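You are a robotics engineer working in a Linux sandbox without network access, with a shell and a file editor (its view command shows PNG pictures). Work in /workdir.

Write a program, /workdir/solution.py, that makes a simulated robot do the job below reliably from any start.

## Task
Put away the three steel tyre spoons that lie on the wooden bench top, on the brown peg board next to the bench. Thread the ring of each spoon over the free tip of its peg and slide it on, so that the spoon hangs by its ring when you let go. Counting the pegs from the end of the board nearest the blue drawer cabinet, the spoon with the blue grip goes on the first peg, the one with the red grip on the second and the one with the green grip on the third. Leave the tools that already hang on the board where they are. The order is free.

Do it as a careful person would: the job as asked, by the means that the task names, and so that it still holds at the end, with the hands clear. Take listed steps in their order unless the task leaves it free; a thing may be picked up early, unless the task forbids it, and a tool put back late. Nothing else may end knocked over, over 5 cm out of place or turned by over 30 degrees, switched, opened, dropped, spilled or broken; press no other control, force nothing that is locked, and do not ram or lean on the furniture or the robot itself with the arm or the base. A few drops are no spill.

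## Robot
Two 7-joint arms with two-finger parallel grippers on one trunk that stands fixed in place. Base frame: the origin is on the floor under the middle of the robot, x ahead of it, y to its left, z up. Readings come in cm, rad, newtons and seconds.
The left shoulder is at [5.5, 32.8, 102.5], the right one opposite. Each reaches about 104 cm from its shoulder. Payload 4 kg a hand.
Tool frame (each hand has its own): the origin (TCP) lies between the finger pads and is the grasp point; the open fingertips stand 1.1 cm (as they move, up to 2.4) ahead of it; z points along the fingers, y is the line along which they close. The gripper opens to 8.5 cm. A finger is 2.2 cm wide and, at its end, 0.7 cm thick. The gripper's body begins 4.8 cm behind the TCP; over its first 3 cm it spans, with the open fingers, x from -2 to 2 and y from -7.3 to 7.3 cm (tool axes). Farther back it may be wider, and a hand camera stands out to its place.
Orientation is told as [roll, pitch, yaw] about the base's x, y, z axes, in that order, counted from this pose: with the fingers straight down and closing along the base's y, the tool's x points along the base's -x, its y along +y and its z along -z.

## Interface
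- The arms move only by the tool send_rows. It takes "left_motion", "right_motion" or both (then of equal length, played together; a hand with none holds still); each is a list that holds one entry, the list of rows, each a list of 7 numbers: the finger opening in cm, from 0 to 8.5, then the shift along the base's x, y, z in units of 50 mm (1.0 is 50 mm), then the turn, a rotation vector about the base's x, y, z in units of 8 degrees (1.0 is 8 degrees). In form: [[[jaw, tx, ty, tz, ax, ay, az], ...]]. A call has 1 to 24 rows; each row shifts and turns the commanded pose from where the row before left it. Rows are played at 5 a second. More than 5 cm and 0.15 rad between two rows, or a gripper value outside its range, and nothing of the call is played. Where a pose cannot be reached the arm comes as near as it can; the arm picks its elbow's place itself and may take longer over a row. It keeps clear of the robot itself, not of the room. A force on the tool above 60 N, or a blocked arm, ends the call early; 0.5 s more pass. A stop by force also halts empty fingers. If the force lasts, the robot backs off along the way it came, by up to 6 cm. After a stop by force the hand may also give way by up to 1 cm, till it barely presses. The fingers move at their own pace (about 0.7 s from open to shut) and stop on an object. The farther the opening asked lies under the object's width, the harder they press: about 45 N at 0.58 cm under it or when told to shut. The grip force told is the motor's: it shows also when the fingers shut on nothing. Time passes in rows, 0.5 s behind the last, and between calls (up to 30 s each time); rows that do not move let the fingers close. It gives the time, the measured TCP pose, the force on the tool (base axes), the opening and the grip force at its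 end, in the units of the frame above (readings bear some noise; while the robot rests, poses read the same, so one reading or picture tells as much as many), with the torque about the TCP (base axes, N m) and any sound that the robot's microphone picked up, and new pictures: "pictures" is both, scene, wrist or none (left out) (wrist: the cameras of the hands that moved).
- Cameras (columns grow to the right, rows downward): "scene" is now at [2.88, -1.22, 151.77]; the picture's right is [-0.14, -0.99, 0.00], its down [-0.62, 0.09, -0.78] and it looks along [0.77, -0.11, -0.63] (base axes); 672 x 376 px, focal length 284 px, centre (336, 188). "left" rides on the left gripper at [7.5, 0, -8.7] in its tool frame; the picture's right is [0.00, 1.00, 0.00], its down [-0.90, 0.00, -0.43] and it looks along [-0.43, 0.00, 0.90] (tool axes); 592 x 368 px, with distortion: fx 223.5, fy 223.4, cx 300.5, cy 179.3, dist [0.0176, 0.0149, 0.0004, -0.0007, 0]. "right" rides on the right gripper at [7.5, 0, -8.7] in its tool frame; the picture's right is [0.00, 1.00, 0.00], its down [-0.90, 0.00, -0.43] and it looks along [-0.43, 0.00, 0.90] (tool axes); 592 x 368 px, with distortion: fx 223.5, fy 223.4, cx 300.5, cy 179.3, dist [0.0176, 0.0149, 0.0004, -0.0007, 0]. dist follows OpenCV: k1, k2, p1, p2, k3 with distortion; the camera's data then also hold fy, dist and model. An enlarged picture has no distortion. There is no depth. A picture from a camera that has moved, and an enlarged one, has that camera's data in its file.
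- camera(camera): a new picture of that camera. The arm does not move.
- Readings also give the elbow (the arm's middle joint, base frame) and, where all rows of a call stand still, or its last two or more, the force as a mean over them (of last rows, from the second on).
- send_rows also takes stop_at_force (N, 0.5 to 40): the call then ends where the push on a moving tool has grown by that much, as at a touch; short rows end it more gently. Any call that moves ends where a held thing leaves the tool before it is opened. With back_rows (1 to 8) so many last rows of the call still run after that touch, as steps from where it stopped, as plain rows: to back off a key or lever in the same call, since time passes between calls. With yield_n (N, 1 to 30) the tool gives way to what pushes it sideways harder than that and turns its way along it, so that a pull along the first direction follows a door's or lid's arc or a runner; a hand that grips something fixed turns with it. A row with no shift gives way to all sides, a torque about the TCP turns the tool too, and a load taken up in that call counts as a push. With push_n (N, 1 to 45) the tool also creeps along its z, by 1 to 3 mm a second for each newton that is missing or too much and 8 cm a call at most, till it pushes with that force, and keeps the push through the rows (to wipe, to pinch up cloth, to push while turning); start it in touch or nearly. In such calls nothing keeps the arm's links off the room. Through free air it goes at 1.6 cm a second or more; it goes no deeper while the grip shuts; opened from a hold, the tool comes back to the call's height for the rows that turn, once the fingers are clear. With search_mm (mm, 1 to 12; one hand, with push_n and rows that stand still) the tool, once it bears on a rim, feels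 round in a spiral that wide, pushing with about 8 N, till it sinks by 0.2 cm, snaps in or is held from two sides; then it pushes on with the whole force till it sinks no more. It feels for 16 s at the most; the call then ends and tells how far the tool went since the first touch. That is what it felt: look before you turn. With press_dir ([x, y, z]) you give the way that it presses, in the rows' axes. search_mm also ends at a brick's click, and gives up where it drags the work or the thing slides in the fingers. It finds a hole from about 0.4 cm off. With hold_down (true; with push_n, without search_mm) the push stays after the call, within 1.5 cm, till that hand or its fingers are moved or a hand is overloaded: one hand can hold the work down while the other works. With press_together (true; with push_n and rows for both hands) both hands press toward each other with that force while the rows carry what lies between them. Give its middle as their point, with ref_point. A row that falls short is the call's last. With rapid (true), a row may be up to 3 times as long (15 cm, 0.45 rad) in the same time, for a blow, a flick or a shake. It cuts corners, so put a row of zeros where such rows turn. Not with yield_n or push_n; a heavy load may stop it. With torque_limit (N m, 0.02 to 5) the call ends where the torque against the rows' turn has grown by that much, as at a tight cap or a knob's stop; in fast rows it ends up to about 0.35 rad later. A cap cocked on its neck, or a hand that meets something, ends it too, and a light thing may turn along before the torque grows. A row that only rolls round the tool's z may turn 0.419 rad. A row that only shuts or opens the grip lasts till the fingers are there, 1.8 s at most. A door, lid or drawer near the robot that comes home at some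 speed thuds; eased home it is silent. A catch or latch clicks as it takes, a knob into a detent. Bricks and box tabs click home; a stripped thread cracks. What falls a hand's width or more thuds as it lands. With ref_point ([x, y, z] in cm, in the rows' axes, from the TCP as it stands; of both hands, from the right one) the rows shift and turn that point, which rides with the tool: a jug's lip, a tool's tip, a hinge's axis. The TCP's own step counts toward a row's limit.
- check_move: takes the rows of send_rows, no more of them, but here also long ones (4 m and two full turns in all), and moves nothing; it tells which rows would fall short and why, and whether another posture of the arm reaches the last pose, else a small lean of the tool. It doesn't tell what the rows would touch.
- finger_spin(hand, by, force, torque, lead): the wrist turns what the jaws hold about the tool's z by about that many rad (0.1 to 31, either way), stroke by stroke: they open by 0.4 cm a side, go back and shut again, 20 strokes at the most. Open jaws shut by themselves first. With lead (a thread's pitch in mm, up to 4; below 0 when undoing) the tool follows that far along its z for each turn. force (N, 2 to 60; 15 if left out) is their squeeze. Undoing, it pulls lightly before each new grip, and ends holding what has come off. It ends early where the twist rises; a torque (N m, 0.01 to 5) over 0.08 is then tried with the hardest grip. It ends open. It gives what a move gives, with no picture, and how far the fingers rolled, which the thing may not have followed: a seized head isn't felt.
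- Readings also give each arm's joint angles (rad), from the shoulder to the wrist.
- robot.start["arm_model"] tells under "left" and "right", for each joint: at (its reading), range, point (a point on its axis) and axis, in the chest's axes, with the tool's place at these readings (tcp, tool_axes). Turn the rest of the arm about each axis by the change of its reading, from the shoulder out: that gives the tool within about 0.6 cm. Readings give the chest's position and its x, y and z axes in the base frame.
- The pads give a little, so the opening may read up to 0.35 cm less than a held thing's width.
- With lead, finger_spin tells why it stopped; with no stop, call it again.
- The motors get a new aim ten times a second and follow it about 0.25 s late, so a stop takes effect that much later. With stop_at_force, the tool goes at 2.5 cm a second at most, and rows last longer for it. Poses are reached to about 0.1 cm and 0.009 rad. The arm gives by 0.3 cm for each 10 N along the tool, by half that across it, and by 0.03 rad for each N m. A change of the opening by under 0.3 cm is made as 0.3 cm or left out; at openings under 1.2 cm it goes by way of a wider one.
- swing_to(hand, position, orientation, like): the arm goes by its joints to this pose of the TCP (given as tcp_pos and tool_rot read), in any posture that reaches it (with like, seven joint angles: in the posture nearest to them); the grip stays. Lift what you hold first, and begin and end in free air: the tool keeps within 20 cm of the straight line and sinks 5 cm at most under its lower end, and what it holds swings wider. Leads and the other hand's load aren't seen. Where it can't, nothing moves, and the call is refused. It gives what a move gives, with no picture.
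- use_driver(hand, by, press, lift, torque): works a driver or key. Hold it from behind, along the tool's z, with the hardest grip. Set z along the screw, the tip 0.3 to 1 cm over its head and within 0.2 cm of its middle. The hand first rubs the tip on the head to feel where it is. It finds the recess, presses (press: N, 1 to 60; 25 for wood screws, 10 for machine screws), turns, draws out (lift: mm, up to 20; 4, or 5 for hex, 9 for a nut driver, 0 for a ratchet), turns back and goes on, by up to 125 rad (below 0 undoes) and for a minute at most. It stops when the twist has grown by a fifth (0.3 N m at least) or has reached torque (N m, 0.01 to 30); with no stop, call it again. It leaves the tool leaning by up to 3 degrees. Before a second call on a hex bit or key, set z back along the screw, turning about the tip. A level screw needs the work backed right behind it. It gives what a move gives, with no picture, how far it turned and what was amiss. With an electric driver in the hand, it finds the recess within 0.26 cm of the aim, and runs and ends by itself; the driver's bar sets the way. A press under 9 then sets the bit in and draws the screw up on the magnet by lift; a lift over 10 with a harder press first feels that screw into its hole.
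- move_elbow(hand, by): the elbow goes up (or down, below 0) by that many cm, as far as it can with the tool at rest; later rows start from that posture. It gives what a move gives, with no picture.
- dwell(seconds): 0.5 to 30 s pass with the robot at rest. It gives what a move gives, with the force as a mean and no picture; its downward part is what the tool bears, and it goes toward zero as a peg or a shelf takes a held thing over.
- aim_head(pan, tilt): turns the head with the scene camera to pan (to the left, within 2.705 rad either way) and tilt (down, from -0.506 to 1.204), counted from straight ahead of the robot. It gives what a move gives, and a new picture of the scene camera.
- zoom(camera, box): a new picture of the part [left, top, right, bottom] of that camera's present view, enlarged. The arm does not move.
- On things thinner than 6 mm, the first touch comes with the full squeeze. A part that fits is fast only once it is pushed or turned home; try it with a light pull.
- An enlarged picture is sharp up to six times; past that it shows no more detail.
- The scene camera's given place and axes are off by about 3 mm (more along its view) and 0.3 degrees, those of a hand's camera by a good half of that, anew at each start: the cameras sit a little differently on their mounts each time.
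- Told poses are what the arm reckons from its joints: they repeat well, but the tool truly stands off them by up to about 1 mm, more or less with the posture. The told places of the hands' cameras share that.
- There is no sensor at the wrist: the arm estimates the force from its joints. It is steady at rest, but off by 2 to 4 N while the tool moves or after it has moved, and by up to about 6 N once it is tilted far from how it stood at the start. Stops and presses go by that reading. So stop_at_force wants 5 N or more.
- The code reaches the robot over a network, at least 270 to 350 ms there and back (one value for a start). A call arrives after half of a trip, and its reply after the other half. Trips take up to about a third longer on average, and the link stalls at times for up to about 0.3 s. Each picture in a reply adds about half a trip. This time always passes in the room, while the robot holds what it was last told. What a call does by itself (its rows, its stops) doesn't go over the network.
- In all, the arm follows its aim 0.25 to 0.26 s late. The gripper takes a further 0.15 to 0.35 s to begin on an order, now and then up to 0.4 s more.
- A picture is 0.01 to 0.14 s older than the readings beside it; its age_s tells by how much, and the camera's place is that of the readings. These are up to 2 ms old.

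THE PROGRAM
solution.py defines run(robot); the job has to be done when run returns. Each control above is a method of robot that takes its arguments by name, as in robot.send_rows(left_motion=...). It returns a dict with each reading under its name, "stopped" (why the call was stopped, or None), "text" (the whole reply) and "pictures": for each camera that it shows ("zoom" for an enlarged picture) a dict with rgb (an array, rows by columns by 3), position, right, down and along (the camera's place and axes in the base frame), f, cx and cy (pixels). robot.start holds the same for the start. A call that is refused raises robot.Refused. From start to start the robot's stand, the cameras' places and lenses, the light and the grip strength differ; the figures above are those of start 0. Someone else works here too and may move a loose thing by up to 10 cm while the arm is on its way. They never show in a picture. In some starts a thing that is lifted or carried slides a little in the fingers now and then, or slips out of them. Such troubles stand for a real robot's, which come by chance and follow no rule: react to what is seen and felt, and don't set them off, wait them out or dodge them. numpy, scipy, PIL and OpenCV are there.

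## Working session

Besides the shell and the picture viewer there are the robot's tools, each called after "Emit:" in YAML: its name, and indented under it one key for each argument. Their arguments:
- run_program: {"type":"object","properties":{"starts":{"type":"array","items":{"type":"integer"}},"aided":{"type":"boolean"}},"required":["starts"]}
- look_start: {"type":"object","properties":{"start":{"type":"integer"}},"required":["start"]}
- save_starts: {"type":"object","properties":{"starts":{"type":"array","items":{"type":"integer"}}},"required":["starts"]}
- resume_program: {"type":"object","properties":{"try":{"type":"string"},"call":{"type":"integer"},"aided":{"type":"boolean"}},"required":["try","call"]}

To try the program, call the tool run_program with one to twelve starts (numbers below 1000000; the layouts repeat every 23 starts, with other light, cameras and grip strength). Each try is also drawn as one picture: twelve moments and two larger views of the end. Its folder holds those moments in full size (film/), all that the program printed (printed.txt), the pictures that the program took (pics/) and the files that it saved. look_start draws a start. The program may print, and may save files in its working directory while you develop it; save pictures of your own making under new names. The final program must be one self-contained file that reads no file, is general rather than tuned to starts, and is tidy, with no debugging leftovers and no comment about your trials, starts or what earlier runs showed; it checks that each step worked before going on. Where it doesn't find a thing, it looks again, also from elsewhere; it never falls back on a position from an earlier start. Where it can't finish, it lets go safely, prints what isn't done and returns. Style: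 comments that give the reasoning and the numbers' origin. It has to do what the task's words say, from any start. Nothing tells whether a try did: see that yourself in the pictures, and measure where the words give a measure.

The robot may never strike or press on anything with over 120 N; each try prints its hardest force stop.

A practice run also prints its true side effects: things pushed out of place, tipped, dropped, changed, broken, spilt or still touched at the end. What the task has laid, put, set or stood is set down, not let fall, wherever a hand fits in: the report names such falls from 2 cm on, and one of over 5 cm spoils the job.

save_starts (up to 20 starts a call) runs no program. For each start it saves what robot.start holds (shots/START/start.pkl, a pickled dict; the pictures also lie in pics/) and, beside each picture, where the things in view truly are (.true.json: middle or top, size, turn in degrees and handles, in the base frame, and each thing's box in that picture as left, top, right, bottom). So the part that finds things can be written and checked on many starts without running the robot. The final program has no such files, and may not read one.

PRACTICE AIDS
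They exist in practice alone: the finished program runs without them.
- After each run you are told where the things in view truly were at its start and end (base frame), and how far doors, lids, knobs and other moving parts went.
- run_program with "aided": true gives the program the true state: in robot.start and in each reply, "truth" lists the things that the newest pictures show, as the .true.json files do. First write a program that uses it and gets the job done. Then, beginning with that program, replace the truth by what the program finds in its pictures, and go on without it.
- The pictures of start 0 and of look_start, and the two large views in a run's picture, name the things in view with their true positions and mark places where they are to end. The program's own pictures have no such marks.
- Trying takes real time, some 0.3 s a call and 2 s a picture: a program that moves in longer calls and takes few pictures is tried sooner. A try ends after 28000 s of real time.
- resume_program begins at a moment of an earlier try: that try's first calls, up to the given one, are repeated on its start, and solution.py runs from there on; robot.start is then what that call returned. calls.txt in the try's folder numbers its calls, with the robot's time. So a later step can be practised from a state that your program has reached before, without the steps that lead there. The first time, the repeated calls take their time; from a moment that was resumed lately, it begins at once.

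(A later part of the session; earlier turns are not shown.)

```bash
cd /workdir && ls runs/007_start4 | head -80 && cat runs/007_start4/log.txt | cut -c1-260 | head -120
```

```text
003.pkl
004.pkl
005.pkl
006.pkl
007.pkl
008.pkl
011.pkl
013.pkl
015.pkl
017.pkl
019.pkl
021.pkl
023.pkl
025.pkl
027.pkl
029.pkl
031.pkl
033.pkl
035.pkl
037.pkl
039.pkl
041.pkl
043.pkl
045.pkl
047.pkl
049.pkl
calls.txt
film
film.png
log.txt
pics
printed.txt
solution.py
1 send_rows l 2.3 [25.93, 52.04, 114.95] F [-0.7, -2.7, -0.2] w 8.5 0.0 q [-1.75 -0.11 -0.83  1.59 -0.09  1.63 -2.23]  
2 swing_to r 11.1 [39.99, -37.98, 115.0] F [2.3, 0.9, -0.1] w 8.5 0.0 q [-0.22  0.07 -0.07  1.45  0.    1.62  0.15]  
3 aim_head r 12.8 [39.98, -37.98, 115.01] F [2.3, 0.9, -0.2] w 8.5 0.1 q [-0.22  0.07 -0.07  1.45  0.    1.62  0.15]  
4 zoom r 12.8 [39.98, -37.98, 115.01] F [2.3, 0.9, -0.2] w 8.5 0.1 q [-0.22  0.07 -0.07  1.45  0.    1.62  0.15]  
    lying ['blue'] -> ('ring', array([54.75, -2.97, 86.85]), 'u', array([1., 0., 0.]))
    locate ['blue'] -> ('ring', array([54.75, -2.97, 86.85]), 'u', array([1., 0., 0.]))
5 aim_head r 14.8 [39.99, -37.98, 115.01] F [2.4, 0.9, -0.1] w 8.5 0.1 q [-0.22  0.07 -0.07  1.45  0.    1.62  0.15]  
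6 zoom r 14.8 [39.99, -37.98, 115.01] F [2.4, 0.9, -0.1] w 8.5 0.1 q [-0.22  0.07 -0.07  1.45  0.    1.62  0.15]  
    lying ['red'] -> ('ring', array([45.79, 21.83, 86.77]), 'u', array([1.  , 0.01, 0.  ]))
    locate ['red'] -> ('ring', array([45.79, 21.83, 86.77]), 'u', array([1.  , 0.01, 0.  ]))
7 aim_head r 16.9 [39.99, -37.98, 115.01] F [2.4, 1.0, -0.2] w 8.5 0.1 q [-0.22  0.07 -0.07  1.45  0.    1.62  0.15]  
8 zoom r 16.9 [39.99, -37.98, 115.01] F [2.4, 1.0, -0.2] w 8.5 0.1 q [-0.22  0.07 -0.07  1.45  0.    1.62  0.15]  
    lying ['green'] -> ('ring', array([ 27.95, -11.92,  86.96]), 'u', array([ 0.02, -1.  ,  0.  ]))
    locate ['green'] -> ('ring', array([ 27.95, -11.92,  86.96]), 'u', array([ 0.02, -1.  ,  0.  ]))
9 swing_to r 24.2 [50.01, -40.02, 132.05] F [2.2, 3.7, 1.1] w 8.5 0.1 q [ 0.26 -0.45  0.43  2.26  0.47 -0.28 -0.27]  
10 send_rows r 26.0 [49.98, -47.02, 137.92] F [2.6, 4.0, 1.4] w 8.5 0.0 q [ 0.65 -0.6   0.73  2.03  0.65  0.02 -0.26]  
11 camera r 26.0 [49.98, -47.02, 137.92] F [2.6, 4.0, 1.4] w 8.5 0.0 q [ 0.65 -0.6   0.73  2.03  0.65  0.02 -0.26]  
12 send_rows r 28.0 [50.05, -44.82, 146.11] F [0.4, 1.6, -0.5] w 8.5 0.0 q [ 0.67 -0.57  0.6   1.8   0.6   0.25 -0.27]  
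13 camera r 28.0 [50.05, -44.82, 146.11] F [0.4, 1.6, -0.5] w 8.5 0.0 q [ 0.67 -0.57  0.6   1.8   0.6   0.25 -0.27]  
14 send_rows r 31.0 [49.91, -33.07, 144.76] F [1.6, 2.6, 0.1] w 8.5 0.1 q [ 0.14 -0.45  0.07  1.88  0.56  0.16 -0.52]  
15 camera r 31.0 [49.91, -33.07, 144.76] F [1.6, 2.6, 0.1] w 8.5 0.1 q [ 0.14 -0.45  0.07  1.88  0.56  0.16 -0.52]  
16 send_rows r 33.9 [50.06, -35.05, 138.0] F [2.0, 3.0, 2.0] w 8.5 0.0 q [ 0.04 -0.45  0.1   2.09  0.56 -0.08 -0.52]  
17 camera r 33.9 [50.06, -35.05, 138.0] F [2.0, 3.0, 2.0] w 8.5 0.0 q [ 0.04 -0.45  0.1   2.09  0.56 -0.08 -0.52]  
    pegs [array([ 71.74, -36.9 , 138.72]), array([ 71.73, -45.5 , 138.69]), array([ 71.74, -54.15, 138.68]), array([ 71.77, -62.78, 138.66]), array([ 71.72, -71.38, 138.63])] [ 1. -0.  0.] True
18 send_rows r 37.4 [62.75, -52.52, 136.13] F [1.4, 2.6, 1.1] w 8.5 0.1 q [ 1.15 -0.29  1.53  1.82  1.24 -0.38 -0.9 ]  
19 camera r 37.4 [62.75, -52.52, 136.13] F [1.4, 2.6, 1.1] w 8.5 0.1 q [ 1.15 -0.29  1.53  1.82  1.24 -0.38 -0.9 ]  
20 send_rows r 39.2 [62.71, -50.47, 140.2] F [1.8, 1.9, 0.7] w 8.5 0.0 q [ 1.09 -0.33  1.32  1.73  1.55 -0.2  -1.22]  
21 camera r 39.2 [62.71, -50.47, 140.2] F [1.8, 1.9, 0.7] w 8.5 0.0 q [ 1.09 -0.33  1.32  1.73  1.55 -0.2  -1.22]  
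22 send_rows r 41.6 [62.78, -38.47, 139.53] F [1.7, 3.9, 0.2] w 8.5 0.1 q [ 0.41 -0.15  0.53  1.85  0.66 -0.18 -0.58]  
23 camera r 41.6 [62.78, -38.47, 139.53] F [1.7, 3.9, 0.2] w 8.5 0.1 q [ 0.41 -0.15  0.53  1.85  0.66 -0.18 -0.58]  
24 send_rows r 43.4 [62.69, -40.56, 136.25] F [2.4, 2.4, -0.7] w 8.5 0.0 q [ 0.4  -0.12  0.62  1.94  0.7  -0.33 -0.61]  
25 camera r 43.4 [62.69, -40.56, 136.25] F [2.4, 2.4, -0.7] w 8.5 0.0 q [ 0.4  -0.12  0.62  1.94  0.7  -0.33 -0.61]  
    pegs [array([ 71.65, -45.53, 138.71]), array([ 71.64, -54.14, 138.67])] [ 1. -0.  0.] False
26 send_rows r 46.3 [59.64, -56.74, 136.16] F [2.4, 1.6, 0.7] w 8.5 0.1 q [ 0.32  0.09  1.25  1.8   1.3  -0.97 -1.25]  
27 camera r 46.3 [59.64, -56.74, 136.16] F [2.4, 1.6, 0.7] w 8.5 0.1 q [ 0.32  0.09  1.25  1.8   1.3  -0.97 -1.25]  
28 send_rows r 48.3 [59.67, -54.82, 140.28] F [1.8, 2.2, 1.6] w 8.5 0.1 q [ 0.42 -0.04  1.16  1.73  1.46 -0.75 -1.36]  
29 camera r 48.3 [59.67, -54.82, 140.28] F [1.8, 2.2, 1.6] w 8.5 0.1 q [ 0.42 -0.04  1.16  1.73  1.46 -0.75 -1.36]  
30 send_rows r 50.5 [59.64, -42.76, 139.54] F [2.5, 0.8, 0.1] w 8.5 0.0 q [ 0.41 -0.23  0.64  1.89  1.11 -0.24 -0.96]  
31 camera r 50.5 [59.64, -42.76, 139.54] F [2.5, 0.8, 0.1] w 8.5 0.0 q [ 0.41 -0.23  0.64  1.89  1.11 -0.24 -0.96]  
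32 send_rows r 52.6 [59.62, -44.95, 136.22] F [2.4, 2.4, 0.7] w 8.5 0.1 q [ 0.36 -0.18  0.72  1.96  1.06 -0.42 -0.9 ]  
33 camera r 52.6 [59.62, -44.95, 136.22] F [2.4, 2.4, 0.7] w 8.5 0.1 q [ 0.36 -0.18  0.72  1.96  1.06 -0.42 -0.9 ]  
    pegs [array([ 71.63, -45.51, 138.73]), array([ 71.61, -54.11, 138.71]), array([ 71.65, -62.75, 138.67])] [ 1.  0. -0.] False
34 send_rows r 55.2 [56.69, -56.87, 136.23] F [1.3, 4.2, 0.7] w 8.5 0.1 q [ 0.26 -0.03  1.14  1.85  1.38 -0.9  -1.23]  
35 camera r 55.2 [56.69, -56.87, 136.23] F [1.3, 4.2, 0.7] w 8.5 0.1 q [ 0.26 -0.03  1.14  1.85  1.38 -0.9  -1.23]  
36 send_rows r 57.1 [56.55, -54.67, 140.23] F [2.2, 4.0, 0.7] w 8.5 0.1 q [ 0.29 -0.14  1.    1.78  1.53 -0.69 -1.37]  
37 camera r 57.1 [56.55, -54.67, 140.23] F [2.2, 4.0, 0.7] w 8.5 0.1 q [ 0.29 -0.14  1.    1.78  1.53 -0.69 -1.37]  
38 send_rows r 59.4 [56.64, -42.79, 139.58] F [0.8, 4.4, -0.1] w 8.5 0.0 q [ 0.29 -0.29  0.54  1.93  1.25 -0.24 -1.1 ]  
39 camera r 59.4 [56.64, -42.79, 139.58] F [0.8, 4.4, -0.1] w 8.5 0.0 q [ 0.29 -0.29  0.54  1.93  1.25 -0.24 -1.1 ]  
40 send_rows r 61.2 [56.6, -44.98, 136.33] F [1.4, 1.7, 1.1] w 8.5 0.0 q [ 0.22 -0.24  0.6   2.01  1.13 -0.41 -0.95]  
41 camera r 61.2 [56.6, -44.98, 136.33] F [1.4, 1.7, 1.1] w 8.5 0.0 q [ 0.22 -0.24  0.6   2.01  1.13 -0.41 -0.95]  
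    pegs [array([ 71.6 , -45.51, 138.74]), array([ 71.63, -54.11, 138.71]), array([ 71.7 , -62.76, 138.67]), array([ 71.59, -71.29, 138.67])] [ 1. -0.  0.] False
42 send_rows r 64.2 [64.72, -56.83, 136.12] F [2.1, 3.3, 0.7] w 8.5 0.0 q [ 0.05  0.18  0.92  1.7   1.24 -0.92 -1.28]  
43 camera r 64.2 [64.72, -56.83, 136.12] F [2.1, 3.3, 0.7] w 8.5 0.0 q [ 0.05  0.18  0.92  1.7   1.24 -0.92 -1.28]  
44 send_rows r 66.8 [64.48, -54.69, 140.21] F [1.2, 2.5, -0.6] w 8.5 0.0 q [ 0.12  0.1   0.89  1.63  1.37 -0.79 -1.4 ]  
45 camera r 66.8 [64.48, -54.69, 140.21] F [1.2, 2.5, -0.6] w 8.5 0.0 q [ 0.12  0.1   0.89  1.63  1.37 -0.79 -1.4 ]  
46 send_rows r 69.0 [64.57, -42.85, 139.63] F [1.8, 1.0, 0.7] w 8.5 0.2 q [ 0.34 -0.07  0.63  1.78  1.12 -0.32 -1.05]  
47 camera r 69.0 [64.57, -42.85, 139.63] F [1.8, 1.0, 0.7] w 8.5 0.2 q [ 0.34 -0.07  0.63  1.78  1.12 -0.32 -1.05]  
48 send_rows r 70.9 [64.66, -44.93, 136.21] F [2.1, 2.4, 0.3] w 8.5 0.0 q [ 0.28 -0.02  0.68  1.87  1.   -0.48 -0.93]  
49 camera r 70.9 [64.66, -44.93, 136.21] F [2.1, 2.4, 0.3] w 8.5 0.0 q [ 0.28 -0.02  0.68  1.87  1.   -0.48 -0.93]  
    pegs [array([ 71.63, -45.53, 138.7 ]), array([ 71.61, -54.15, 138.69]), array([ 71.64, -62.77, 138.65])] [ 1.  0. -0.] False
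>> Not finished: the first three pegs of the board were not found
```

```bash
cd /workdir && cat dev/p1.py
```

```text
"""Hang the three tyre spoons that lie on the bench on the first three pegs of the board.

The head camera finds a spoon and the right hand takes it from above by its coloured grip, with the
ring right in front of the hand's camera. Tipped forward, that hand holds the spoon upright and looks
through the ring at the peg. Ring and peg are thus measured by one camera, whose mounting error
cancels. Lengths are in cm, angles in rad and forces in N.
"""
import itertools
import warnings
from collections import namedtuple

import cv2
import numpy as np
from scipy import ndimage
from scipy.optimize import least_squares
from scipy.spatial.transform import Rotation

UP = np.array([0.0, 0.0, 1.0])

# Place of each spoon in the row of pegs, as the task gives it.
PEG_OF = {"blue": 0, "red": 1, "green": 2}

# The spoons' measures, read off close pictures of the hand camera. Only their lengths differ.
HOLE_RADIUS, RING_RADIUS, STEEL_HALF = 1.07, 1.8, 0.25
GRIP_FROM, GRIP_TO = 3.05, 10.85        # the grip's two ends, counted from the ring's middle
GRIP_WIDTH, GRIP_HALF = 2.4, 0.5        # its width and half its thickness
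SHAFT_WIDTH = 1.9
BLADE_END = {"blue": 24.5, "red": 22.0, "green": 29.5}      # also from the ring's middle

# The pegs' measures, found likewise: a level rod whose last centimetre is bent upward.
PEG_RADIUS, PEG_LENGTH, TIP_RISE, TIP_RUN = 0.3, 9.0, 0.5, 1.0
FLANGE_RADIUS = 0.9
KNOB_DEPTH = 3.5                        # the drawers' knobs stand out so far over the cabinets' foot

# The hand. With the jaws narrowed the fingertips stand 2.2 ahead of the TCP, and 2.35 when shut on a
# grip. Lifted 0.3 off the bench before they shut, they hold a lying spoon's middle 2.0 ahead of it.
NARROW, WIDE = 4.2, 8.5
TIPS_AHEAD, TIPS_LIFT, PAD_AHEAD = 2.2, 0.3, 2.0
# Its outline seen along the fingers (tool x, y): camera, wrist housing, open fingers, wrist.
HAND_OUTLINE = np.array([[x, side * y, 0.0] for x, y in ((10, 2), (8.5, 4.6), (2, 7.3), (-2, 7.3), (-4.7, 2))
                         for side in (-1, 1)])
# How far from the ring to take hold, best first. Up to 9.7 the pads lie wholly on the grip and the
# camera, 7.5 from the TCP, sees the hole. Farther down the shaft will do to move a spoon on the bench.
HOLDS_TO_HANG = (8.2, 8.9, 9.6)
HOLDS_TO_SHIFT = (8.2, 9.6, 12.2, 13.2, 14.2)
MOST_TILT = np.radians(25)              # tipped further in the fingers, the camera would meet the peg

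# Stations in the free air beside the robot's own shoulders, each with the joint angles of a posture
# that has the elbow up and the wrist joints near the middle of their ranges.
Station = namedtuple("Station", "tcp posture")
HOME = {"right": Station(np.array([40.0, -38.0, 115.0]), [-0.09, 0.07, 0.07, 1.45, 0.0, 1.62, 0.16]),
        "left": Station(np.array([26.0, 52.0, 115.0]), [-0.6, 0.05, 0.0, 1.55, 0.0, 1.55, 0.6])}
FRONT = Station(np.array([50.0, -40.0, 132.0]), [0.1, -0.35, 0.25, 2.27, 0.3, -0.4, -0.2])

# A spoon's pose: the ring's middle, and axes (columns) toward the ring, across, and into its face.
# These are the axes of a tool that holds the spoon squarely.
Spoon = namedtuple("Spoon", "ring axes")
# A peg: the middle of the tip's end face, and the level direction from there to the board.
Peg = namedtuple("Peg", "tip inward")


# ------------------------------------------------------------------------------------- geometry

def unit(vector):
    return vector / np.linalg.norm(vector, axis=-1, keepdims=True)


def wrap(angle):
    return (angle + np.pi) % (2 * np.pi) - np.pi


def heading_of(vector):
    return np.arctan2(vector[1], vector[0])


def level(heading):
    return np.array([np.cos(heading), np.sin(heading), 0.0])


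def frame(x_axis, z_axis):
    return np.column_stack([x_axis, np.cross(z_axis, x_axis), z_axis])


def flat(heading):
    """Axes of a tool that points down, or of a lying spoon, with camera or ring toward heading."""
    return frame(level(heading), -UP)


def upright(inward):
    """Axes of a tool that points along inward, or of a hanging spoon, with camera or ring on top."""
    return frame(UP, inward)


def turn(rotation_vector):
    return Rotation.from_rotvec(rotation_vector).as_matrix()


def crossing(rays):
    """The point nearest to all (origin, direction) rays."""
    across = [np.eye(3) - np.outer(way, way) for _, way in rays]
    return np.linalg.lstsq(sum(across), sum(a @ eye for a, (eye, _) in zip(across, rays)), rcond=None)[0]


class View:
    """A picture together with the camera that took it."""

    def __init__(self, picture):
        self.rgb = cv2.GaussianBlur(picture["rgb"].astype(np.float32), (0, 0), 0.7)
        # Ratios of colours don't change with the light's strength; the 10 calms the grain in shadows.
        self.log = np.log(self.rgb + 10)
        self.eye = np.array(picture["position"], float)
        self.axes = np.array([picture[name] for name in ("right", "down", "along")], float)
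        self.focal = np.array([picture["f"], picture.get("fy", picture["f"])], float)
        self.centre = np.array([picture["cx"], picture["cy"]], float)
        self.dist = np.array(picture.get("dist", np.zeros(5)), float)

    def _distort(self, point):
        k1, k2, p1, p2, k3 = self.dist
        x, y = point[..., 0], point[..., 1]
        r2 = x * x + y * y
        gain = 1 + r2 * (k1 + r2 * (k2 + r2 * k3))
        return np.stack([x * gain + 2 * p1 * x * y + p2 * (r2 + 2 * x * x),
                         y * gain + p1 * (r2 + 2 * y * y) + 2 * p2 * x * y], axis=-1)

    def depth(self, points):
        return (points - self.eye) @ self.axes[2]

    def pixels(self, points):
        local = (points - self.eye) @ self.axes.T
        return self._distort(local[..., :2] / np.maximum(local[..., 2:], 1e-3)) * self.focal + self.centre

    def rays(self, pixels):
        seen = (np.asarray(pixels, float) - self.centre) / self.focal
        point = seen
        for _ in range(8):
            point = point + seen - self._distort(point)
        return unit(point @ self.axes[:2] + self.axes[2])

    def on_level(self, pixels, height):
        """Where the rays through these pixels meet the level plane of that height."""
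        rays = self.rays(pixels)
        return self.eye + rays * (height - self.eye[2]) / np.minimum(rays[..., 2:], -1e-3)

    def sample(self, image, points):
        """The values of a one-channel image where the points show; NaN outside the picture."""
        pixels = self.pixels(points)
        return ndimage.map_coordinates(image, [pixels[..., 1], pixels[..., 0]], order=1, cval=np.nan)

    def greyness(self):
        """About 0 on steel, and -0.4 to -0.7 on wood, on the board and on coloured things."""
        return self.log.min(axis=2) - self.log.max(axis=2)


# --------------------------------------------------------------------------------------- spoons

def tint(image, colour):
    """By how much the grip's own colour channel outdoes the other two."""
    own = ("red", "green", "blue").index(colour)
    others = np.delete(image, own, axis=2)
    return image[..., own] - (others[..., 0] if colour == "blue" else others.max(axis=2))


# Log tints midway between a grip (blue 0.5 and more, red 0.75, green 0.25) and whatever comes
# nearest to it (steel 0.05, wood 0.35 for red).
TINT_LIMIT = {"blue": 0.28, "red": 0.56, "green": 0.13}


def outline():
    """Points on a spoon's visible edges in its own axes, their outward normals, and their part."""
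    edges = []
    for along in np.linspace(GRIP_FROM + 0.4, GRIP_TO - 0.4, 12):
        edges += [([-along, side * GRIP_WIDTH / 2, -0.25], [0, side, 0], "side") for side in (-1, 1)]
    for across in np.linspace(-0.7, 0.7, 8):
        edges.append(([-GRIP_FROM, across, -STEEL_HALF], [1, 0, 0], "end"))
        edges.append(([-GRIP_TO, across, -STEEL_HALF], [-1, 0, 0], "end"))
    for angle in np.linspace(-np.pi, np.pi, 20, endpoint=False):
        radial = level(angle)
        edges.append((HOLE_RADIUS * radial - STEEL_HALF * UP, radial, "ring"))
        if abs(angle) < 2.3:            # beyond that the neck joins the ring
            edges.append((RING_RADIUS * radial - STEEL_HALF * UP, radial, "ring"))
    return tuple(np.array(column) for column in zip(*edges))


EDGE_POINTS, EDGE_NORMALS, EDGE_PARTS = outline()


def edge_offsets(view, colour, spoon, reach):
    """How far along its normal each outline point is from the best edge in reach (NaN: none)."""
    steps = np.linspace(-reach, reach, 25)
    probes = spoon.ring + (EDGE_POINTS[:, None] + steps[:, None] * EDGE_NORMALS[:, None]) @ spoon.axes.T
    # The grip's edge is a fall of its tint. Steel mirrors the room, so its edge is any change.
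    grip = view.sample(tint(view.rgb, colour), probes)
    steel = np.stack([view.sample(view.rgb[..., channel], probes) for channel in range(3)], axis=-1)
    change = np.where((EDGE_PARTS == "ring")[:, None], np.linalg.norm(np.diff(steel, axis=1), axis=2),
                      -np.diff(grip, axis=1))
    change = np.clip(np.nan_to_num(change), 0, None)
    middles = (steps[1:] + steps[:-1]) / 2
    peak = np.argmax(change * np.exp(-0.5 * (middles / reach) ** 2), axis=1)
    strength = change[np.arange(len(peak)), peak]
    weight = change ** 2 * (np.abs(np.arange(len(middles)) - peak[:, None]) <= 2) + 1e-9
    offsets = weight @ middles / weight.sum(axis=1)
    # An edge is to be steeper than 3 grey levels a pixel, which the cameras' grain doesn't reach.
    stride = np.linalg.norm(view.pixels(probes[:, 13]) - view.pixels(probes[:, 12]), axis=1)
    return np.where((strength > 3 * stride) & (peak > 0) & (peak < len(middles) - 1), offsets, np.nan)


def fit_spoon(view, colour, guess, leeway):
    """Draw the outline of guess onto the picture's edges.

    leeway holds how far the guess may be off: three shifts and three turns in the spoon's axes,
    about the grip's middle. Returns the pose, and the share of each part's points that lie on an edge.
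    """
    pivot = np.array([-(GRIP_FROM + GRIP_TO) / 2, 0, 0])

    def pose(change):
        axes = guess.axes @ turn(change[3:])
        return Spoon(guess.ring + guess.axes @ (pivot + change[:3]) - axes @ pivot, axes)

    def shown(spoon, points):
        return view.pixels(spoon.ring + points @ spoon.axes.T)

    change = np.zeros(6)
    # The last reach stays under half the ring's width (0.73), so its two edges aren't mixed up.
    for reach in (0.8, 0.5, 0.3, 0.3):
        spoon = pose(change)
        offsets = edge_offsets(view, colour, spoon, reach)
        used = np.isfinite(offsets) & ((EDGE_PARTS != "ring") | (reach < 0.4))
        if used.sum() < 6:
            break
        points, normals = EDGE_POINTS[used], EDGE_NORMALS[used]
        found = shown(spoon, points + offsets[used, None] * normals)
        tangent = unit(shown(spoon, points + 0.1 * np.cross(UP, normals)) - shown(spoon, points))
        across = tangent[:, ::-1] * [1, -1]
        for _ in range(3):
            # Points that stay over about a pixel off belong to something else, and lose their say.
            def misses(trial):
                return np.sum((shown(pose(trial), points) - found) * across, axis=1)
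            weight = 1 / np.hypot(1, misses(change) / (8 * reach ** 2 + 0.3))
            change = least_squares(lambda trial: np.r_[weight * misses(trial), trial / leeway], change).x
    spoon = pose(change)
    close = max(0.15, view.depth(spoon.ring) / view.focal[0])
    on_edge = np.abs(edge_offsets(view, colour, spoon, 2 * close)) < close
    return spoon, {part: on_edge[EDGE_PARTS == part].mean() for part in ("side", "end", "ring")}


def steel_contrast(view, spoon):
    """How much greyer ring and shaft are than the hole and the ground beside them."""
    angles = np.linspace(0, 2 * np.pi, 12, endpoint=False)
    circle = np.array([level(angle) for angle in angles])
    shaft = np.array([[-along, 0, 0] for along in np.linspace(GRIP_TO + 1, GRIP_TO + 8, 12)])
    beside = np.array([0, 2.2, 0])
    greyness = view.greyness()

    def mean(points):
        values = view.sample(greyness, spoon.ring + points @ spoon.axes.T)
        return np.nanmean(values) if np.isfinite(values).any() else np.nan

    ring = mean(circle * (HOLE_RADIUS + RING_RADIUS) / 2) - mean(circle * HOLE_RADIUS / 3)
    return np.nansum([ring, mean(shaft) - mean(np.vstack([shaft + beside, shaft - beside]))])


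def find_spoon(view, colour, heights):
    """The spoon of that colour that lies flat between the two heights, or None.

    Laid back onto a level plane, its grip is a filled oblong of known proportions whose size tells
    how far down it is. The rag, the cabinets and the other coloured things fail these tests.
    """
    mask = (tint(view.log, colour) > TINT_LIMIT[colour]).astype(np.uint8)
    mask = cv2.morphologyEx(mask, cv2.MORPH_CLOSE, np.ones((3, 3), np.uint8))
    middle_height = np.mean(heights) + GRIP_HALF
    best, best_contrast = None, 0.15    # a spoon gives 0.3 to 0.9, bare wood about 0
    for contour in cv2.findContours(mask, cv2.RETR_EXTERNAL, cv2.CHAIN_APPROX_NONE)[0]:
        if len(contour) < 20:
            continue
        points = view.on_level(contour[:, 0], middle_height)[:, :2].astype(np.float32)
        centre, (length, width), degrees = cv2.minAreaRect(points)
        if length < width:
            length, width, degrees = width, length, degrees + 90
        if not 2.2 * width < length < 5.5 * width or cv2.contourArea(points) < 0.65 * length * width:
            continue
        middle = view.eye + (np.r_[centre, middle_height] - view.eye) * (GRIP_TO - GRIP_FROM) / length
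        # The size is good to about a tenth of the distance.
        height = np.clip(middle[2], *heights)
        if abs(height - middle[2]) > 0.15 * (view.eye[2] - height):
            continue
        middle = view.on_level(view.pixels(middle), height + STEEL_HALF) - STEEL_HALF * UP
        for heading in np.radians([degrees, degrees + 180]):
            spoon = Spoon(middle + level(heading) * (GRIP_FROM + GRIP_TO) / 2, flat(heading))
            contrast = steel_contrast(view, spoon)
            if contrast > best_contrast:
                best, best_contrast = spoon, contrast
    return best


def held_spoon(view, colour, tcp, axes):
    """The spoon between the fingers of the tool at (tcp, axes), or None if it doesn't show there.

    The pads leave it two freedoms: to slide lengthwise and to tip about the closing line. Both
    are searched for the pose that has the grip's colour just inside its ends and none just outside.
    """
    own = np.clip(tint(view.log, colour) / TINT_LIMIT[colour], 0, 2)
    margins = np.array([0.15, 0.4, 0.9])
    along = np.r_[GRIP_FROM + margins, GRIP_TO - margins, GRIP_FROM - margins, GRIP_TO + margins]
    sign = np.repeat([1, -1], 6)
    pads = tcp + axes[:, 2] * PAD_AHEAD
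    distances = np.arange(2.5, 15.0, 0.15)
    best, best_score = None, 0.0
    for tilt in np.radians(np.arange(-20, 61, 2)):
        tipped = axes @ turn([0, tilt, 0])
        points = pads + (distances[:, None] - along)[..., None] * tipped[:, 0] - STEEL_HALF * tipped[:, 2]
        scores = np.nan_to_num(view.sample(own, points)) @ sign
        if scores.max() > best_score:
            best, best_score = Spoon(pads + distances[scores.argmax()] * tipped[:, 0], tipped), scores.max()
    if best is None:
        return None
    spoon, shares = fit_spoon(view, colour, best, np.array([0.5, 0.3, 0.3, 0.02, 0.15, 0.04]))
    return spoon if shares["side"] > 0.5 and shares["end"] > 0.4 else None


class BenchTop:
    """The bench top as a head picture shows it: where its wood is bare, and where the cabinets begin."""

    CELL = 0.5
    CORNER = np.array([10.0, -70.0])    # the map spans what either hand can reach on a bench
    SHAPE = (180, 300)

    def __init__(self, view, height, middle):
        cells = np.stack(np.indices(self.SHAPE), axis=-1) * self.CELL + self.CORNER
        points = np.concatenate([cells, np.full(self.SHAPE + (1,), height)], axis=-1)
        blueness = view.sample(view.log[..., 2] - view.log[..., 0], points)
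        redness = view.sample(view.log[..., 0] - view.log[..., 1], points)
        near = np.linalg.norm(cells - middle[:2], axis=-1) < 12
        blueness -= np.nanmedian(blueness[near])
        redness -= np.nanmedian(redness[near])
        # Drawer fronts and floor are 0.25 or more bluer than the wood; knots are up to 0.3 redder.
        wood = ndimage.binary_opening((blueness < 0.14) & (redness > -0.1) & (redness < 0.35), iterations=1)
        labels, _ = ndimage.label(wood)
        self.bare = labels == np.argmax(np.bincount(labels[near & wood], minlength=1))
        # The wood ends at the cabinets' foot. Medians pass over the columns where something hides it.
        columns = np.flatnonzero((self.bare.sum(axis=0) > 20) & (np.abs(cells[0, :, 1] - middle[1]) < 35))
        far = np.array([cells[np.flatnonzero(self.bare[:, column])[-1], column] for column in columns])
        half = len(far) // 2
        spans = far[half:2 * half] - far[:half]
        self.toward_cabinet = unit(np.array([1.0, -np.median(spans[:, 0] / spans[:, 1]), 0.0]))
        self.cabinet = np.median(far @ self.toward_cabinet[:2])

    def to_cabinet(self, point):
        return self.cabinet - point @ self.toward_cabinet

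    def is_bare(self, points):
        cells = (points[:, :2] - self.CORNER) / self.CELL
        return ndimage.map_coordinates(self.bare.astype(float), cells.T, order=0) > 0


# ----------------------------------------------------------------------------------------- pegs

def steel_on_board(view):
    """How much bluer each pixel is than the brown about it, and the mask of brown surroundings.

    A peg's rod mirrors the board and hardly shows, but its end face and its flange are grey.
    """
    blueness = view.log[..., 2] - view.log[..., 0]
    ground = cv2.medianBlur(np.clip(100 * blueness + 150, 0, 255).astype(np.uint8), 41) / 100 - 1.5
    brown = ground < -0.37              # the board gives -0.45 to -0.75, the wall above -0.3
    return (np.clip(blueness - ground, 0, None) * brown).astype(np.float32), brown


def round_spots(steel, radius):
    """Middles of the round spots of about that radius (pixels), strongest first."""
    size = max(1.3, 0.7 * radius)
    xx, yy, xy = (-size ** 2 * ndimage.gaussian_filter(steel, size, order=order)
                  for order in ((0, 2), (2, 0), (1, 1)))
    # The lesser of the two curvatures is high on a spot and nil along a rod or an edge.
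    roundness = (xx + yy) / 2 - np.hypot((xx - yy) / 2, xy)
    rows, columns = np.nonzero((roundness == ndimage.maximum_filter(roundness, 5)) & (roundness > 0.025))
    spots = []
    for index in np.argsort(-roundness[rows, columns])[:40]:
        row, column = rows[index], columns[index]
        patch = roundness[max(row - 2, 0):row + 3, max(column - 2, 0):column + 3]
        if patch.shape == (5, 5):
            down, right = ndimage.center_of_mass(np.clip(patch - 0.5 * patch[2, 2], 0, None))
            spots.append([column + right - 2, row + down - 2])
    return np.array(spots).reshape(-1, 2)


def shared_spots(views, spots):
    """The points in space at which at least three views show a spot."""
    found = []
    for first, second in itertools.combinations(range(len(views)), 2):
        for rays in itertools.product(views[first].rays(spots[first]), views[second].rays(spots[second])):
            normal = np.cross(*rays)
            gap = (views[first].eye - views[second].eye) @ normal
            if np.linalg.norm(normal) < 0.1 or abs(gap) > 0.2 * np.linalg.norm(normal):
                continue
            point = crossing([(views[first].eye, rays[0]), (views[second].eye, rays[1])])
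            sightings = []
            for view, pixels in zip(views, spots):
                misses = np.linalg.norm(pixels - view.pixels(point), axis=1)
                if len(misses) and misses.min() < 2 and 5 < view.depth(point) < 80:
                    sightings.append((view.eye, view.rays(pixels[misses.argmin()])))
            if len(sightings) >= 3:
                found.append((len(sightings), crossing(sightings)))
    points = []
    for _, point in sorted(found, key=lambda entry: -entry[0]):
        if all(np.linalg.norm(point - other) > 1.5 for other in points):
            points.append(point)
    return points


def find_pegs(views, distance, bench):
    """The row of pegs seen from about that distance, counted from the bench's side.

    Also tells whether the row begins where the board does, so that no first peg can be missing.
    """
    steel, brown = zip(*(steel_on_board(view) for view in views))
    scale = views[0].focal[0] / distance
    blurred = [ndimage.gaussian_filter(image, 0.4 * FLANGE_RADIUS * scale) for image in steel]
    looking = heading_of(views[0].axes[2])
    ways = np.array([level(looking + change) for change in np.radians(np.arange(-40, 41, 2))])
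    pegs = []
    for tip in shared_spots(views, [round_spots(image, PEG_RADIUS * scale) for image in steel]):
        # Screws and glints make spots too, but only a tip has a flange one peg's length behind it.
        flanges = tip + PEG_LENGTH * ways - TIP_RISE * UP
        seen = np.sort([np.nan_to_num(view.sample(image, flanges)) for view, image in zip(views, blurred)], axis=0)
        if seen[1].max() > 0.08:
            pegs.append(Peg(tip, ways[seen[1].argmax()]))

    def in_line_with(peg):
        return [other.tip for other in pegs if abs(other.tip[2] - peg.tip[2]) < 0.5
                and other.inward @ peg.inward > 0.98
                and abs((other.tip - peg.tip) @ peg.inward) < 0.5 + 0.1 * np.linalg.norm(other.tip - peg.tip)]

    tips = sorted(max(map(in_line_with, pegs), key=len, default=[]), key=lambda tip: np.linalg.norm(tip - bench))
    if len(tips) < 2:
        return [], False
    # The board stands square to the pegs, so the row of tips gives their direction more finely.
    onward = level(heading_of(tips[-1] - tips[0]))
    inward = np.cross(UP, onward) * np.sign(np.cross(UP, onward) @ level(looking))
    spacing = np.linalg.norm(np.diff(tips, axis=0), axis=1).min()
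    before = tips[0] + PEG_LENGTH * inward - spacing * onward - np.outer([1, 2, 3], UP)
    board_before = np.array([view.sample(mask.astype(float), before) for view, mask in zip(views, brown)])
    begins = np.sum(board_before < 0.5) > 2 * np.sum(board_before >= 0.5)
    return [Peg(tip, inward) for tip in tips], bool(begins)
```

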